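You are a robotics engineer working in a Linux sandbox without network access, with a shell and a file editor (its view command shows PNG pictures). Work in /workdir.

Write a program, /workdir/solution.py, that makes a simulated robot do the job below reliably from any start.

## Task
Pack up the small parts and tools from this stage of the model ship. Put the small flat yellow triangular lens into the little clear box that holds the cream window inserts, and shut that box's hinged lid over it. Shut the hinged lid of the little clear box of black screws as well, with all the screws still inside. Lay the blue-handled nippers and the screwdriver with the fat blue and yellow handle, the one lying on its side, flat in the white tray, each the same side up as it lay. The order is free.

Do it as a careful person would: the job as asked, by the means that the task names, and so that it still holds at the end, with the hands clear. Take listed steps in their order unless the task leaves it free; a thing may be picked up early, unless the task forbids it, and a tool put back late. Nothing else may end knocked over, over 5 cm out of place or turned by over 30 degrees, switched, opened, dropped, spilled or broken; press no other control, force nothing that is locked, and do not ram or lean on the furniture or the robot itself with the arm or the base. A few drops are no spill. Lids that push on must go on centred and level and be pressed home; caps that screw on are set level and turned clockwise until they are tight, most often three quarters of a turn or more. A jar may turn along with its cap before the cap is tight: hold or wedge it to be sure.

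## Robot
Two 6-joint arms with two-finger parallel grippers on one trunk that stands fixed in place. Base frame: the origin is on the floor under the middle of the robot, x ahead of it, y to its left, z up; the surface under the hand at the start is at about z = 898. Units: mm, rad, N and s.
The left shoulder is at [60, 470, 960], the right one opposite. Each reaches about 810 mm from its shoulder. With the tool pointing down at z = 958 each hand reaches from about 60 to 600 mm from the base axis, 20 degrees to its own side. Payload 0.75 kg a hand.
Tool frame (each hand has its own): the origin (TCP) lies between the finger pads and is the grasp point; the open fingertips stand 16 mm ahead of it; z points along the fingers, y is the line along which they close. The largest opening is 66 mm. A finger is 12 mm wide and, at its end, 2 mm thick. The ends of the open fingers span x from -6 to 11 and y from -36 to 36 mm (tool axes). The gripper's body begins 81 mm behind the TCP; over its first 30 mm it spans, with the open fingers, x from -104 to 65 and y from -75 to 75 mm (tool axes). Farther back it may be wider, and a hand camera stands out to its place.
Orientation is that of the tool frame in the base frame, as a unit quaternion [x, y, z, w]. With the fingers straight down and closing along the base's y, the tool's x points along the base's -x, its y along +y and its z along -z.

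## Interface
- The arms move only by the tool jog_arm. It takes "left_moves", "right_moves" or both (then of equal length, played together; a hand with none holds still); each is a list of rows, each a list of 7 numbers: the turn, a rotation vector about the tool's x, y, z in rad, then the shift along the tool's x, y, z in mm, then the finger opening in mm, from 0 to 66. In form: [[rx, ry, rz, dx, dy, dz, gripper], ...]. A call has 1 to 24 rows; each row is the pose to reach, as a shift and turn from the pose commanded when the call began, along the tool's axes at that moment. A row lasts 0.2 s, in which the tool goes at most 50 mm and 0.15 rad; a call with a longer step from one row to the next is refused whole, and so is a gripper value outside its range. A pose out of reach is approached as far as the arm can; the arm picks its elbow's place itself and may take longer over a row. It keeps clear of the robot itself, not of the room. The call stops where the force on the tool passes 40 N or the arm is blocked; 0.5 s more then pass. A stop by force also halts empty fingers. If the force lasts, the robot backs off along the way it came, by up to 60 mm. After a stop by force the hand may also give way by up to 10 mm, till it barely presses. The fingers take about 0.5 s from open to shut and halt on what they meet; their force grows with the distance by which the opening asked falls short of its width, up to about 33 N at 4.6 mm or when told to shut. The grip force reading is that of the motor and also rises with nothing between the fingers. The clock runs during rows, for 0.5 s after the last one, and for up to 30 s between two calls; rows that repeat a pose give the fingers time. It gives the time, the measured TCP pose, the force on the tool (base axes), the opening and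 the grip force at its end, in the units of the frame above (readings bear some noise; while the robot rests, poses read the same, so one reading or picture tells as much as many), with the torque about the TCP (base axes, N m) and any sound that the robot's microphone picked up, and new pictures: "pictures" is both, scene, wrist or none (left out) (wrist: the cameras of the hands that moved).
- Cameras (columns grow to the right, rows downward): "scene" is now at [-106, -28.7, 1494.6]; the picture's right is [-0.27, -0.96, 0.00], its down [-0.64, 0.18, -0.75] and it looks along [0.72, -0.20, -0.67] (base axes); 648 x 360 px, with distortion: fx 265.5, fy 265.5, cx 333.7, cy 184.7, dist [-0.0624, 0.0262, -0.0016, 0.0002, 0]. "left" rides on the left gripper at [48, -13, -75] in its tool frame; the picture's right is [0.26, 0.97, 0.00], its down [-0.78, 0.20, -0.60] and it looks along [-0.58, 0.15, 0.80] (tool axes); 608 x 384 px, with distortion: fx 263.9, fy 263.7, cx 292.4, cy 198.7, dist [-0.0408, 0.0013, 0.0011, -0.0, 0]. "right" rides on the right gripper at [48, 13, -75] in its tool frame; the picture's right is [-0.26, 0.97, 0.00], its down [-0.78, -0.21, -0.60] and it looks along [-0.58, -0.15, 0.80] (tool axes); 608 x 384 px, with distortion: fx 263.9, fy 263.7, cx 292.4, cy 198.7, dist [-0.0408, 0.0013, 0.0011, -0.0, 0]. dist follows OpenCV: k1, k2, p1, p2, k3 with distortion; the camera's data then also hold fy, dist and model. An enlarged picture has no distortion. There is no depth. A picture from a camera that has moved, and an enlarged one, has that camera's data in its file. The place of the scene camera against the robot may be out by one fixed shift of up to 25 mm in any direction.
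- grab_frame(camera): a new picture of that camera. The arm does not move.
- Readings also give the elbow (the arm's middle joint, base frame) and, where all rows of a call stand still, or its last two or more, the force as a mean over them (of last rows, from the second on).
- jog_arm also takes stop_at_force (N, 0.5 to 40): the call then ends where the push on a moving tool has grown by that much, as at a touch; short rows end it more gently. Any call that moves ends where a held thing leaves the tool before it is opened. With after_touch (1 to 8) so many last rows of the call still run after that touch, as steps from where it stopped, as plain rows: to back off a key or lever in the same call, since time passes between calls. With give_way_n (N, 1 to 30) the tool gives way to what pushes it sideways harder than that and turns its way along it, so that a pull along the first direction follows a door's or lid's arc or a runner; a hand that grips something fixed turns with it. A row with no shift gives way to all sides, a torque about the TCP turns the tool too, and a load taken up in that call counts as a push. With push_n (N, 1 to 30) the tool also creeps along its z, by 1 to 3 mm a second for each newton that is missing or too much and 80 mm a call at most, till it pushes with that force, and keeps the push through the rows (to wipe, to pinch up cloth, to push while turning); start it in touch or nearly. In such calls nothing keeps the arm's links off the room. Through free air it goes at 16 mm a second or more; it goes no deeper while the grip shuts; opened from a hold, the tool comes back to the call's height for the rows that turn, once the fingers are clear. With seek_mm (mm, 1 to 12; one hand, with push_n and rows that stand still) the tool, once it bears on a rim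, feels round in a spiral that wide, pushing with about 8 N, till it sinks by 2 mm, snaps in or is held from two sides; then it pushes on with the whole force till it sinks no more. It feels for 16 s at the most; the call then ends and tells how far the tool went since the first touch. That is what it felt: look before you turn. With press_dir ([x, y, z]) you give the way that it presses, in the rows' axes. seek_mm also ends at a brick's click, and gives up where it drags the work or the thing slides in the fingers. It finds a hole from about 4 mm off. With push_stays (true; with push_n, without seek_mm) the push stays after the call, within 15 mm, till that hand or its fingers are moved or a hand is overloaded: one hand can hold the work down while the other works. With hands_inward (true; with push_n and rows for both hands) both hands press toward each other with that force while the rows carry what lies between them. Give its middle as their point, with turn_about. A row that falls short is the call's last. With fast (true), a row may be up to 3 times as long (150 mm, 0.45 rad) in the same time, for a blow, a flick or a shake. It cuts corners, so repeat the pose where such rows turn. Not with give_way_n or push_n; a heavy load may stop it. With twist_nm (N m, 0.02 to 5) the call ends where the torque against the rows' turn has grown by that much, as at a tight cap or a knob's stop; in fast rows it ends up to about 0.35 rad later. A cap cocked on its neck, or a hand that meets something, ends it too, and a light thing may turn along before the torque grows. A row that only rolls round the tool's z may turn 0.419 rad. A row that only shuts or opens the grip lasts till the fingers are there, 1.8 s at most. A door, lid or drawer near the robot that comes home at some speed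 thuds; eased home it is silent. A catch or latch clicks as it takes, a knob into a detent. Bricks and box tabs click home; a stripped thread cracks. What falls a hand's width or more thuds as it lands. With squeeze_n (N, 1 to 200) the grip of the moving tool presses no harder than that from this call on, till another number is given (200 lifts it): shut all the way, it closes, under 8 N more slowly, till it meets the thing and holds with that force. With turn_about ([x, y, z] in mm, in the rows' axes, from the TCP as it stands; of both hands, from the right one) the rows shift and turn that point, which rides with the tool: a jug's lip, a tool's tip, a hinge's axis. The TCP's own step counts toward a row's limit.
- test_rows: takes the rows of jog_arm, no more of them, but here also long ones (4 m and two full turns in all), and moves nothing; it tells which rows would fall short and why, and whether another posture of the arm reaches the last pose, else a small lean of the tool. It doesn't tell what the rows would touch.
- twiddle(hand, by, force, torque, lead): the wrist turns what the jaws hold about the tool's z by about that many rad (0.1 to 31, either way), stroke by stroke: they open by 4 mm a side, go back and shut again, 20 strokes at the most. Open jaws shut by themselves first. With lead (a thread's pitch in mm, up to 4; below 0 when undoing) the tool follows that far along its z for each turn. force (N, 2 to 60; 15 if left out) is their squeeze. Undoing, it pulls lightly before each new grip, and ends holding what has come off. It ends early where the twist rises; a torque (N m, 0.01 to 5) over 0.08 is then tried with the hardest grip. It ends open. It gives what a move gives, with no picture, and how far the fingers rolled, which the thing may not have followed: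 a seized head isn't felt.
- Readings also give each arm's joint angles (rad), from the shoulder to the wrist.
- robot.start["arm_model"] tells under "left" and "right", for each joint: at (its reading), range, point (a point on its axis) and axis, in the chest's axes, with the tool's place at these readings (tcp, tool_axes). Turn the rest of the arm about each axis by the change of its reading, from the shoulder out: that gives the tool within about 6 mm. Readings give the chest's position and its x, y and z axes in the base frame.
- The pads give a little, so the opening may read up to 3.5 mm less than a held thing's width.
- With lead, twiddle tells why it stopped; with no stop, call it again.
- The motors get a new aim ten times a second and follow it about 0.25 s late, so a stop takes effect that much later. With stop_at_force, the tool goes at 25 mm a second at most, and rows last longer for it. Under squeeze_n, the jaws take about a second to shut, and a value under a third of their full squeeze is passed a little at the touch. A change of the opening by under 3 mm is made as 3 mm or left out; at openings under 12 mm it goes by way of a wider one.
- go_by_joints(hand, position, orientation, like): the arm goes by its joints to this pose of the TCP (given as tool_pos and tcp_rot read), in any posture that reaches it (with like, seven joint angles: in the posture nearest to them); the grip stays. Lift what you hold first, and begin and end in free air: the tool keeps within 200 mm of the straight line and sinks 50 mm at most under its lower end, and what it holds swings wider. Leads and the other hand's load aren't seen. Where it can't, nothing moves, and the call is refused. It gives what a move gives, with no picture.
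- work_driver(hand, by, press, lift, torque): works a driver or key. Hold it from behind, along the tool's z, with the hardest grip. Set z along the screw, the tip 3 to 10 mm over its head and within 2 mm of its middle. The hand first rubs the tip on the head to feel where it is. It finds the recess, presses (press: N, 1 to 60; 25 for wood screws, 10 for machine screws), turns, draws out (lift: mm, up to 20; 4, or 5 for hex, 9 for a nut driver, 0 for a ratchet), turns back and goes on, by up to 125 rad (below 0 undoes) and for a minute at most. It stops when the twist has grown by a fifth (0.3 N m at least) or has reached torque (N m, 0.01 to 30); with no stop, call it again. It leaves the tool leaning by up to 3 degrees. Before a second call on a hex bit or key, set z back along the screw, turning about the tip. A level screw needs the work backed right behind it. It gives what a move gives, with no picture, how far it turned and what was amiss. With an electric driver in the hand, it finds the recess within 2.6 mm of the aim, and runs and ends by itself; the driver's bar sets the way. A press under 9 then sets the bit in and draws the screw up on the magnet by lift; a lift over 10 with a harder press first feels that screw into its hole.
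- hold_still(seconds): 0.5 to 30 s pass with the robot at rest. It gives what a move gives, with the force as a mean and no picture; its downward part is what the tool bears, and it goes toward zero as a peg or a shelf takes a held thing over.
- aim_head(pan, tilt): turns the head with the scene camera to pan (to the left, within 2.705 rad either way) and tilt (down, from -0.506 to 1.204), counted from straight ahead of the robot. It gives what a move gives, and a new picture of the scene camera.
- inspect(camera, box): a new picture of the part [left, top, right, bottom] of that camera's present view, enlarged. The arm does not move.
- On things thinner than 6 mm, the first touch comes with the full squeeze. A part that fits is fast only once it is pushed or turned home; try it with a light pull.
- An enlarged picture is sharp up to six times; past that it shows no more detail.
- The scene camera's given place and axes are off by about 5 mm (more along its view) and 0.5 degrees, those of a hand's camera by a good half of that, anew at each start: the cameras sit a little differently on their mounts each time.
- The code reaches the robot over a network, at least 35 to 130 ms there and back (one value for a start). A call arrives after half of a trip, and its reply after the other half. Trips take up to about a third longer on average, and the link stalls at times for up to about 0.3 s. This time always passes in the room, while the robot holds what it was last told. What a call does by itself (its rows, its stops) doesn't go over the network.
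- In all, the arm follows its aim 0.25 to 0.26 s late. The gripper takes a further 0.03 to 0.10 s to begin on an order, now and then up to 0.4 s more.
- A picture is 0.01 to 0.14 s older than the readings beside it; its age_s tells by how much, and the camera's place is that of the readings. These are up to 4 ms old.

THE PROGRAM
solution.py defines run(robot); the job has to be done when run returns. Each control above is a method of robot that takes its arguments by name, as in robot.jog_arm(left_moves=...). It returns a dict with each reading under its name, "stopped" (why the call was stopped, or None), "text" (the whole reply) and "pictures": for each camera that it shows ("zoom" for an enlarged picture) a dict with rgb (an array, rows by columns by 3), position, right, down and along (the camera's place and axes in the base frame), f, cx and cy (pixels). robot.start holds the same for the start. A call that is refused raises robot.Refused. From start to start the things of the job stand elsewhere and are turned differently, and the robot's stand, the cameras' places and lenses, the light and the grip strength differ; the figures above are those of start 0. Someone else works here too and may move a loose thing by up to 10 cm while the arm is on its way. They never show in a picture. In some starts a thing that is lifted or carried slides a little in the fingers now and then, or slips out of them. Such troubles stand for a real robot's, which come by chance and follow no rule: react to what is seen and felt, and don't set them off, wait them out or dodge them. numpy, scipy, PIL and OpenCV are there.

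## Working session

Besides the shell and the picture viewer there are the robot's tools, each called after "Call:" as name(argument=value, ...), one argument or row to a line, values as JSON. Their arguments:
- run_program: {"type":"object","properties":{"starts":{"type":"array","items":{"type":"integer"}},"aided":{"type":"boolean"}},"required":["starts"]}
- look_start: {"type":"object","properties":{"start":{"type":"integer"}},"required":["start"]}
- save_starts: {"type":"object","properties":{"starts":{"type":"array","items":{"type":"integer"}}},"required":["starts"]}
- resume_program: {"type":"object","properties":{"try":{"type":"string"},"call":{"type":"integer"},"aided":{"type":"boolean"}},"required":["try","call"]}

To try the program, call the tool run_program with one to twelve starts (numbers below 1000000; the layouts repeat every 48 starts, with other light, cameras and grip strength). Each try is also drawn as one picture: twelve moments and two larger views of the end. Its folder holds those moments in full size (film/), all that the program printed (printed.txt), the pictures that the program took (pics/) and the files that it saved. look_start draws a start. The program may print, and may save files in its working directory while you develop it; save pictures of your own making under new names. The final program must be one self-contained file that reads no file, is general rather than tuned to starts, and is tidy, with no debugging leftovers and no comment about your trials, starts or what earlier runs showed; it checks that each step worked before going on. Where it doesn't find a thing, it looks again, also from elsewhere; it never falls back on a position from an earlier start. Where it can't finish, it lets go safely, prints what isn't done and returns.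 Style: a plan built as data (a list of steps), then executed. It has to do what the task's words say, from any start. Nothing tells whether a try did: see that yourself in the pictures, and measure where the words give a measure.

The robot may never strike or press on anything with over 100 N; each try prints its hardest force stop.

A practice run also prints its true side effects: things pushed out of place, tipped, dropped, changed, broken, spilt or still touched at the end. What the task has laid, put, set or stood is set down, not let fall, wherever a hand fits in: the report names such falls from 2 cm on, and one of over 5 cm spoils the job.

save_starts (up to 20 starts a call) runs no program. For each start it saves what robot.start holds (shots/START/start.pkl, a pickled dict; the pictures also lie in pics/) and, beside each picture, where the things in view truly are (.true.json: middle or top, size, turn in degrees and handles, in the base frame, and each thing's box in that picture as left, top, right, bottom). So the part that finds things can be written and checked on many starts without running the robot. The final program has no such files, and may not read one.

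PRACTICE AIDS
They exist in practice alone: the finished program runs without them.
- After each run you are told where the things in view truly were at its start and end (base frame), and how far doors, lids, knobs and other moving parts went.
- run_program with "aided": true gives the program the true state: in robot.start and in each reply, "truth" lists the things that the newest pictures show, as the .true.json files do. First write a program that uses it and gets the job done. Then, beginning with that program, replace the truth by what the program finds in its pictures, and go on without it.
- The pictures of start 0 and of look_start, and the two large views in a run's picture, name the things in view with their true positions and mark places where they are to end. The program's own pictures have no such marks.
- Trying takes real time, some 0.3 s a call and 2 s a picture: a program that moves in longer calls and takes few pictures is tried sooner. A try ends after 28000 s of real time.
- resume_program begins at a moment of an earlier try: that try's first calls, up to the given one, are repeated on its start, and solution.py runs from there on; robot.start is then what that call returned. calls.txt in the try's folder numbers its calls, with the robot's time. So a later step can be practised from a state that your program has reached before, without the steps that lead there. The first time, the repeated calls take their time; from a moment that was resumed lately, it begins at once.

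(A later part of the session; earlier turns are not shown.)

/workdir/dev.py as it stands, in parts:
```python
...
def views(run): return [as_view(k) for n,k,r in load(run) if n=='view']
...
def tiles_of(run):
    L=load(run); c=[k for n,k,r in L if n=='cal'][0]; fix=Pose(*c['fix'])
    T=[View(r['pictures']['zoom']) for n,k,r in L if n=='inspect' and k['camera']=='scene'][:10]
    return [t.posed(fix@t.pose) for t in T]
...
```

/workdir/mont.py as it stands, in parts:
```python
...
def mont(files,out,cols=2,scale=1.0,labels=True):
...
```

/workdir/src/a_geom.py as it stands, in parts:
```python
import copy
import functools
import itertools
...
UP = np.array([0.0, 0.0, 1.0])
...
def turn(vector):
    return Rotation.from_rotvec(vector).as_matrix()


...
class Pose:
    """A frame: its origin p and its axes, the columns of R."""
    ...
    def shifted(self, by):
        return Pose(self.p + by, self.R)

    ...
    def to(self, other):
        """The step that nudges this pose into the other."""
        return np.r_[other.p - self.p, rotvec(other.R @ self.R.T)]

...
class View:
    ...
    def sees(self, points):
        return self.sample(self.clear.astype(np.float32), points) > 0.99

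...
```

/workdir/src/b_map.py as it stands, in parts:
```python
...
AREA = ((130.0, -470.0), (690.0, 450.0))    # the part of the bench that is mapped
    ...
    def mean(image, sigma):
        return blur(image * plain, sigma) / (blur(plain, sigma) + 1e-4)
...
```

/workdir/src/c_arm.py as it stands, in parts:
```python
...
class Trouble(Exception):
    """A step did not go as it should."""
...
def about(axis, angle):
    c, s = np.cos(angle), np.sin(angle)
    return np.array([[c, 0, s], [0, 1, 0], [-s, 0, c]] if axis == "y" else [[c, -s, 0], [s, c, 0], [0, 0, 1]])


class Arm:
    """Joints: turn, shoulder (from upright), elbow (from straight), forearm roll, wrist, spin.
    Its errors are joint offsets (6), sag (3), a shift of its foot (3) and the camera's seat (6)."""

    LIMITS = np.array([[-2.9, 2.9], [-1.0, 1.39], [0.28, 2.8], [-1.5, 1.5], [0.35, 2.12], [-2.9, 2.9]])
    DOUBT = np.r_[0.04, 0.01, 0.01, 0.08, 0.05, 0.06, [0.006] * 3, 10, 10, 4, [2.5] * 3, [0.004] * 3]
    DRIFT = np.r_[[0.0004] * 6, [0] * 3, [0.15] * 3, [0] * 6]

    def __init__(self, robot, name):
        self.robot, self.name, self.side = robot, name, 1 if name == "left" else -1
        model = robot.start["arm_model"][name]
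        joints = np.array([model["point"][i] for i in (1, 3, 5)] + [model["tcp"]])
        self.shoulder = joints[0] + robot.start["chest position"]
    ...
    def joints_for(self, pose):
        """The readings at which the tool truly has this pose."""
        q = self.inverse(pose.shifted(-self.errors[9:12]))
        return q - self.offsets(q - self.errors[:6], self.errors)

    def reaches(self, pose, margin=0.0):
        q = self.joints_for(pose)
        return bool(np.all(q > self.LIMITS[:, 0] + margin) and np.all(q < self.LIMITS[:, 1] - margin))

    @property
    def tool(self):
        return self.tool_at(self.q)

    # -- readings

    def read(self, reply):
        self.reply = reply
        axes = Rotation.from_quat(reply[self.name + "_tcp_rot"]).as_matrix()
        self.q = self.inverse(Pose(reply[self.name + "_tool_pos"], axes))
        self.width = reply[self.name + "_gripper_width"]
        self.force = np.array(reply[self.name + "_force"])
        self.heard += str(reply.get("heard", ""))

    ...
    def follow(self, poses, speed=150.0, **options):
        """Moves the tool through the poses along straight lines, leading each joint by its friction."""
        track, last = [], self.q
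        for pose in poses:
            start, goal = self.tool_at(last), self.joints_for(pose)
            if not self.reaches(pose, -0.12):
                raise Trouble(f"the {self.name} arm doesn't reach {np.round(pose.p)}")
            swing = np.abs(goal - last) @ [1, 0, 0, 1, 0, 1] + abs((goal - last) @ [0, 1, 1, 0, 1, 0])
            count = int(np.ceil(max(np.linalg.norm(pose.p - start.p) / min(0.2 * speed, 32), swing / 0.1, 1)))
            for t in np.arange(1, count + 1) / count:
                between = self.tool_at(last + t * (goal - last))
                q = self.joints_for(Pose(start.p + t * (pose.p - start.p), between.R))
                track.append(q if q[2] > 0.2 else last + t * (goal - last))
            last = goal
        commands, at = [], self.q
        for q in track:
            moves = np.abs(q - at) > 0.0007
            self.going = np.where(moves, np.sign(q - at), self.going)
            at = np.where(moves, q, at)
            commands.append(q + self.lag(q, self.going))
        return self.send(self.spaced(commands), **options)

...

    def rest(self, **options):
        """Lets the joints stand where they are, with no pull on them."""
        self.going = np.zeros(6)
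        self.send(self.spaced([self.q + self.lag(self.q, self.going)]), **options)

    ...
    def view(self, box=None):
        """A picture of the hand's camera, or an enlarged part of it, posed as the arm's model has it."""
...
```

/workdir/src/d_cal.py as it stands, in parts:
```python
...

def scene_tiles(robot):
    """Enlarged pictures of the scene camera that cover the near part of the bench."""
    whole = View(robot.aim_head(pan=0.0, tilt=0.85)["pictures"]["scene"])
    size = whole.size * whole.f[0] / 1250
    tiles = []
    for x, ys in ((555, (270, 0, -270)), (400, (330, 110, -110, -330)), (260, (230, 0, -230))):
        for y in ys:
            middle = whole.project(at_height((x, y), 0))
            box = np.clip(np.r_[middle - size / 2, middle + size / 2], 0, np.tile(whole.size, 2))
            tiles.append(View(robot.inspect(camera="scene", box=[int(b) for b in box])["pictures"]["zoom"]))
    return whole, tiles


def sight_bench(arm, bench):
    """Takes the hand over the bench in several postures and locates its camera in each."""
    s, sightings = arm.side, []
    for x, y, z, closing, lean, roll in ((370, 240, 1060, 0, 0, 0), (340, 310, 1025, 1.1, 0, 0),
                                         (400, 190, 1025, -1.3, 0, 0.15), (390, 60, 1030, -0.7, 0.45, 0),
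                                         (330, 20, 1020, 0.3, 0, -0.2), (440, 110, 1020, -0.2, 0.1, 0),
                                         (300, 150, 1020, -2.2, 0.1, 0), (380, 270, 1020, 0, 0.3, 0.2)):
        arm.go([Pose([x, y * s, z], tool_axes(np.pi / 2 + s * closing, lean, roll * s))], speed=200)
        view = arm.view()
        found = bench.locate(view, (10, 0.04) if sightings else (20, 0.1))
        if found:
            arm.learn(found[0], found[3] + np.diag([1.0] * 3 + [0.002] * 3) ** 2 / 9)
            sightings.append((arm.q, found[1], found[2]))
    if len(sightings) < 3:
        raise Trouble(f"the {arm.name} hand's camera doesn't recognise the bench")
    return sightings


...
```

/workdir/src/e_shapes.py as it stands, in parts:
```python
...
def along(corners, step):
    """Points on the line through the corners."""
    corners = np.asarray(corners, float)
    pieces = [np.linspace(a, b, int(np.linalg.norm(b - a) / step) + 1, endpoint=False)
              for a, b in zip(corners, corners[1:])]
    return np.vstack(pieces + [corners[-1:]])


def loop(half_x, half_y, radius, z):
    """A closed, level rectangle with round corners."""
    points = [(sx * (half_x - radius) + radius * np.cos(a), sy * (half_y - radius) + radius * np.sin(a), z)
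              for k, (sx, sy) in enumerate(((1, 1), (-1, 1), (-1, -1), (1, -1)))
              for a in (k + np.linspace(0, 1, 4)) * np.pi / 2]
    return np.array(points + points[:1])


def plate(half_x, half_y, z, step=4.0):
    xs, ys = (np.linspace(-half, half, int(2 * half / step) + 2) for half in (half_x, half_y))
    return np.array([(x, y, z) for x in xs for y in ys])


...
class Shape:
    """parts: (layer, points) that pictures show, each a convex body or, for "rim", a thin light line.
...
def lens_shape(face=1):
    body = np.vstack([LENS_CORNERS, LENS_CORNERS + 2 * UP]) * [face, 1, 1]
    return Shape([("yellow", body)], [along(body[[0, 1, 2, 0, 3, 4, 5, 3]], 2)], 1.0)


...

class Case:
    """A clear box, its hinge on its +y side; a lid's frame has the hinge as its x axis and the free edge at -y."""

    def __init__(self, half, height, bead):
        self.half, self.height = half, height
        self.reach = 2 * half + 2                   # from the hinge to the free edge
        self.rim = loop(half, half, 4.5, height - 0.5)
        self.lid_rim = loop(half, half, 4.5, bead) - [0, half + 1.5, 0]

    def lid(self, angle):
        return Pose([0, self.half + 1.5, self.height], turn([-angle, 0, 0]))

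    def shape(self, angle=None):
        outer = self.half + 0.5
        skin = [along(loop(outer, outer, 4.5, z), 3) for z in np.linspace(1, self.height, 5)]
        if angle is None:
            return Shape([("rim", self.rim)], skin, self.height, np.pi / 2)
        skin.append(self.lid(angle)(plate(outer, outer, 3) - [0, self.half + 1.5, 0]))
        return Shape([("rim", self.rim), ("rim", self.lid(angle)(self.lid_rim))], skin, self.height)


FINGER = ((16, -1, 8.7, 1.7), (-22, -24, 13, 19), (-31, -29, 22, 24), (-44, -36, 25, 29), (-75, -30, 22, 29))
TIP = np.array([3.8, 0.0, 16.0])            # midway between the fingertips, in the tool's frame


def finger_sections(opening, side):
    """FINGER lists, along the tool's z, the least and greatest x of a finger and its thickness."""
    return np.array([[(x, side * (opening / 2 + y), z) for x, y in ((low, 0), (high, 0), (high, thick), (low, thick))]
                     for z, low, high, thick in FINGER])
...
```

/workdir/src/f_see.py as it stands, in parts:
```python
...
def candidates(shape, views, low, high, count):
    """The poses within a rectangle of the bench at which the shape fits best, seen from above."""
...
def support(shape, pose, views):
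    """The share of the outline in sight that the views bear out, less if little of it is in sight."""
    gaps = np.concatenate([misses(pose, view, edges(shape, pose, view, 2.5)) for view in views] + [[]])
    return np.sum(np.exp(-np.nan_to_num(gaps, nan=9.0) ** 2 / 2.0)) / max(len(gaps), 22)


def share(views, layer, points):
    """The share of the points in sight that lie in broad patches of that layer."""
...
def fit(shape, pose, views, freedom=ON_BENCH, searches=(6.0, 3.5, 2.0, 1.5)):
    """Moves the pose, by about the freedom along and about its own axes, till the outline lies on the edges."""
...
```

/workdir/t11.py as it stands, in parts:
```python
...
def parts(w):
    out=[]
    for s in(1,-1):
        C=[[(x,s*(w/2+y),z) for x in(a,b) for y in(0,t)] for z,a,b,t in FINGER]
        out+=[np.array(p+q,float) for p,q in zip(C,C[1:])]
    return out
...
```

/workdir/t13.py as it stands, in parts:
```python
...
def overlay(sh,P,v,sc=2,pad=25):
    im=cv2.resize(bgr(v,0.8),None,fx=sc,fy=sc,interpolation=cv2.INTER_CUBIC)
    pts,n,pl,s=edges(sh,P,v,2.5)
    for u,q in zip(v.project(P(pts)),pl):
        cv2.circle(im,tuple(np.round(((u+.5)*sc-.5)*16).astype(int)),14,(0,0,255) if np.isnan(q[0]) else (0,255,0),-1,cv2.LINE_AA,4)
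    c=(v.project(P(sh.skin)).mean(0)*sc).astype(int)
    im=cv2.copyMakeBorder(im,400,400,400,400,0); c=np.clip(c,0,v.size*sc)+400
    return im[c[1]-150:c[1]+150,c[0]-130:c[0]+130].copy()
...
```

```bash
cd /workdir && python3 - <<'E'
s=open('src/c_arm.py').read()
s=s.replace("[0.28, 2.8]","[0.45, 2.8]")
old=s[s.index('    def reaches('):s.index('    @property\n    def tool(')]
s=s.replace(old,'''    def margins(self, q):
        return np.minimum(q - self.LIMITS[:, 0], self.LIMITS[:, 1] - q)

    def strain(self, poses):
        """How awkward the poses are; a stretched arm is coarse and takes its own friction for a push."""
        q = np.array([self.joints_for(pose) for pose in poses])
        margins = self.margins(q).min(0)
        if margins.min() < 0 or np.abs(np.diff(q[:, 5])).max(initial=0) > 4:
            return np.inf
        return 200 * np.sum(np.maximum([0.3, 0.2, 0.45, 0.3, 0.25, 0.3] - margins, 0) ** 2)

''')
s=s.replace("if not self.reaches(pose, -0.12):","if self.margins(goal).min() < -0.15:")
s=s.replace('''    def rest(self''','''    def set_down(self, pose, slack=5.5):
        """Lowers the tool to where it should bear on something, and on till it does; gives how much higher that is."""
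        for depth in np.arange(0.5, slack + 0.1, 1.25):
            if self.follow([pose.shifted(-depth * UP)], speed=25):
                raise Trouble(f"the {self.name} hand met something on its way down")
            gap = self.tool.p[2] - pose.p[2]
            if gap < 0.6 and gap + depth > 1.2:
                break
        return gap

    def rest(self''')
open('src/c_arm.py','w').write(s)

s=open('src/d_cal.py').read()
old=s[s.index('def scene_tiles('):s.index('def sight_bench(')]
s=s.replace(old,'')
s=s.replace('''def sight_bench(''','''TILES = [(x, y) for x, ys in ((555, (270, 0, -270)), (400, (330, 110, -110, -330)), (260, (230, 0, -230))) for y in ys]


def sight_bench(''')
open('src/d_cal.py','w').write(s)
E
cat > src/g_things.py <<'E'


# ---------------------------------------------------------------- the things of the job

Grasp = collections.namedtuple("Grasp", "point closing width depth")    # depth: of the fingertips under the point


class Thing:
    SURE = 0.55                             # the least support at which it counts as found

    def __init__(self, name, shape):
        self.name, self.shape, self.pose = name, shape, None

    def readings(self, guess, views):
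        """Ways to lay the thing on the views near the guess: (support, the thing's attributes)."""
        pose = fit(self.shape, guess, views)
        return [(support(self.shape, pose, views), {"pose": pose})]

    def glances(self, guess, views):
        """The same for views from a hand, which show only a part of a thing that is known."""
        return self.readings(guess, views)

    def find(self, views, floor, near=None, glance=False):
        """Seeks it so near its last place, or everywhere; floor tells how high things lie at a point."""
        area = AREA if near is None else (self.pose.p[:2] - near, self.pose.p[:2] + near)
        guesses = candidates(self.shape, views, *area, 8 if near is None else 3)
        guesses = [guess.shifted(UP * floor(guess(self.shape.skin.mean(0)))) for guess in guesses]
        readings = []
        for guess in guesses if near is None else [self.pose] + guesses:
            showing = [view for view in views if view.sees(guess(self.shape.skin)).mean() > 0.1]
            readings += (self.glances if glance else self.readings)(guess, showing) if showing else []
        self.score, state = max(readings, key=lambda reading: reading[0], default=(0.0, None))
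        if self.score > self.SURE:
            vars(self).update(state)
        return self.score > self.SURE

    @property
    def skin(self):
        return self.pose(self.shape.skin)


class Lens(Thing):
    SQUEEZE, LEAN_COST, GIVE = 15, 2.0, 5

    def readings(self, guess, views):
        """Its sides are so alike that each way round is tried, and either face up."""
        readings = []
        for face, third in itertools.product((1, -1), range(3)):
            shape = lens_shape(face)
            pose = fit(shape, guess @ Pose(R=about("z", third * 2 * np.pi / 3)), views)
            alone = 1 - 3 * share(views, "blue", pose(loop(18, 18, 12, 1)))
            readings.append((support(shape, pose, views) * alone, {"pose": pose, "shape": shape}))
        return readings

    def grasps(self):
        """One finger on a corner, the other square across from it on a side."""
        corners = self.shape.parts[0][1][:3]
        for k in range(3):
            corner, a, b = np.roll(corners, k, axis=0)
            across = a + (b - a) * ((corner - a) @ (b - a)) / ((b - a) @ (b - a)) - corner
            yield Grasp(corner + across / 2 + UP, np.arctan2(across[1], across[0]), np.linalg.norm(across), 1.0)


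class Nippers(Thing):
    SQUEEZE, LEAN_COST, GIVE = 200, 1.0, 22

    def grasps(self):
        yield Grasp(np.array([31.0, 0, 4.3]), np.pi / 2, 46.0, 4.3)


class Driver(Thing):
    SQUEEZE, LEAN_COST, GIVE = 200, 1.0, 5

    def grasps(self):
        yield Grasp(np.array([-28.0, 0, 12.2]), np.pi / 2, 24.4, 9.0)


class Box(Thing):
    def __init__(self, name, case, mark):
        super().__init__(name, case.shape())
        self.case, self.mark, self.angle, self.clicked = case, mark, None, False

    def ways(self, pose):
        """The four ways round that its square rim allows, the nearest to the last one first."""
        ways = [pose @ Pose(R=about("z", k * np.pi / 2)) for k in range(4)]
        return sorted(ways, key=lambda way: abs((self.pose or pose).to(way)[5]))

    def readings(self, guess, views):
        pose = fit(self.shape, guess, views)
        rim = support(self.shape, pose, views)
        if rim < 0.4:
            return []
        lids = [(support(self.case.lid_shape(angle), way, views), angle, way)
                for way in self.ways(pose) for angle in np.radians(np.arange(15, 180, 3))]
        lid, angle, way = max(lids, key=lambda each: each[0])
        found = [(min(rim, lid + 0.15), angle, way)]
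        shut, sight = self.case.shape(0.0), pose.p - views[0].pose.p
        for drop in (0, self.case.bead):
            way = fit(shut, self.ways(pose)[0].shifted(drop * (sight / -sight[2] + UP)), views)
            found.append((support(shut, way, views) - 0.1, 0.0, way))
        return [(score * min(1.0, 0.3 + self.mark(self.case, way, angle, views)), {"pose": way, "angle": angle})
                for score, angle, way in found]

    def glances(self, guess, views):
        shape = self.case.shape(0.0) if self.angle == 0 else self.shape
        pose = self.ways(fit(shape, guess, views))[0]
        return [(support(shape, pose, views) - 0.004 * np.linalg.norm(pose.p - self.pose.p), {"pose": pose})]

    @property
    def skin(self):
        return self.pose(self.case.shape(self.angle).skin)


def has_inserts(case, pose, angle, views):
    light = share(views, "light", pose(plate(21, 21, 6, 2)))
    return light / 0.1 if light < 0.6 else 0.0


def has_label(case, pose, angle, views):
    return share(views, "light", (pose @ case.lid(angle))(plate(17, 9, 4, 2) - [0, case.half + 2, 0])) / 0.3
E
python3 - <<'E'
s=open('/workdir/src/e_shapes.py').read()
old=s[s.index('class Case:'):s.index('FINGER = ')]
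s=s.replace(old,'''class Case:
    """A clear box, its hinge on its +y side; a lid's frame has the hinge as its x axis and the free edge at -y."""

    LID = 5.5                                       # how thick a lid is

    def __init__(self, half, height, bead):
        self.half, self.height, self.bead = half, height, bead      # bead: where in a lid its light line runs
        self.reach = 2 * half + 2                   # from the hinge to the free edge
        self.rim = loop(half, half, 4.5, height - 0.5)
        self.lid_rim = loop(half, half, 4.5, bead) - [0, half + 1.5, 0]

    def lid(self, angle):
        return Pose([0, self.half + 1.5, self.height], turn([-angle, 0, 0]))

    def lid_shape(self, angle):
        free_sides = self.lid(angle)(self.lid_rim[7:])
        return Shape([("rim", free_sides)], [free_sides], self.height)

    def shape(self, angle=None):
        outer = self.half + 0.5
        skin = [along(loop(outer, outer, 4.5, z), 3) for z in np.linspace(1, self.height, 5)]
        if angle is None:
            return Shape([("rim", self.rim)], skin, self.height, np.pi / 2)
        skin += [self.lid(angle)(plate(outer, outer, z) - [0, self.half + 1.5, 0]) for z in (0, self.LID)]
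        return Shape([("rim", self.rim), ("rim", self.lid(angle)(self.lid_rim))], skin, self.height)


''')
open('/workdir/src/e_shapes.py','w').write(s)
s=open('/workdir/src/a_geom.py').read()
s=s.replace("import copy\n","import collections\nimport copy\n")
open('/workdir/src/a_geom.py','w').write(s)
E
cat > t19.py <<'E'
from dev import *
from t13 import overlay
ims=[]
for run in('010_start0','010_start1'):
    V=views(run); T=tiles_of(run)
    B=[Box("S", Case(24.5, 16, .7), has_label),Box("W", Case(26.5, 15,4.7), has_inserts)]
    for b,z,a in zip(B,[v for v in V if v.tag=='zoom'],[v for v in V if v.tag=='after']):
        print(b.find(T,lambda p:0),b.score,b.pose.p,np.degrees(b.angle))
        print([(round(s,2),st['pose'].p[:2],round(np.degrees(st['angle']))) for s,st in b.readings(b.pose,[z])])
        print(' shut',b.find([z],lambda p:0,30),b.score,b.pose.p,np.degrees(b.angle)); ims.append(overlay(b.case.shape(b.angle),b.pose,z,2))
        print(' hand',b.find([a],lambda p:0,30,True),b.score,b.pose.p,np.degrees(b.angle)); ims.append(overlay(b.case.shape(b.angle),b.pose,a,2))
mont(ims,'v/a.png',4,1.4)
E
python3 t19.py
```

```text
True 0.9182695634793479 [ 439.   -107.98  897.  ] 105.00000000000001
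[(np.float64(0.15), array([ 437.73, -108.18]), 42), (np.float64(0.83), array([ 437.24, -108.06]), 0), (np.float64(0.83), array([ 437.24, -108.07]), 0)]
 shut True 0.8287798613986422 [ 437.25 -108.07  897.  ] 0.0
 hand True 0.9323656669400556 [ 437.24 -107.96  897.  ] 0.0
True 0.8921572960769909 [475.88  84.71 897.  ] 105.00000000000001
[(np.float64(0.5), array([477.64,  90.  ]), 39), (np.float64(0.82), array([477.78,  90.17]), 0), (np.float64(0.37), array([483.48,  91.16]), 0)]
 shut True 0.8152550123197069 [477.78  90.17 897.  ] 0.0
 hand True 0.7830682217083261 [478.11  90.47 897.  ] 0.0
True 0.9253241059046637 [ 386.17 -111.41  897.  ] 105.00000000000001
[(np.float64(0.16), array([ 386.1 , -111.38]), 45), (np.float64(0.83), array([ 385.74, -111.22]), 0), (np.float64(0.83), array([ 385.74, -111.23]), 0)]
 shut True 0.8288872819465789 [ 385.75 -111.22  897.  ] 0.0
 hand True 0.9160044332261101 [ 385.6 -111.   897. ] 0.0
True 0.949217169517852 [360.01 -35.45 897.  ] 105.00000000000001
[(np.float64(0.61), array([361.49, -35.43]), 78), (np.float64(0.59), array([361.51, -35.19]), 0), (np.float64(0.59), array([361.52, -35.19]), 0)]
 shut True 0.6052403418381325 [361.49 -35.43 897.  ] 78.0
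 hand True 0.7262295999939882 [359.72 -35.23 897.  ] 78.0
```

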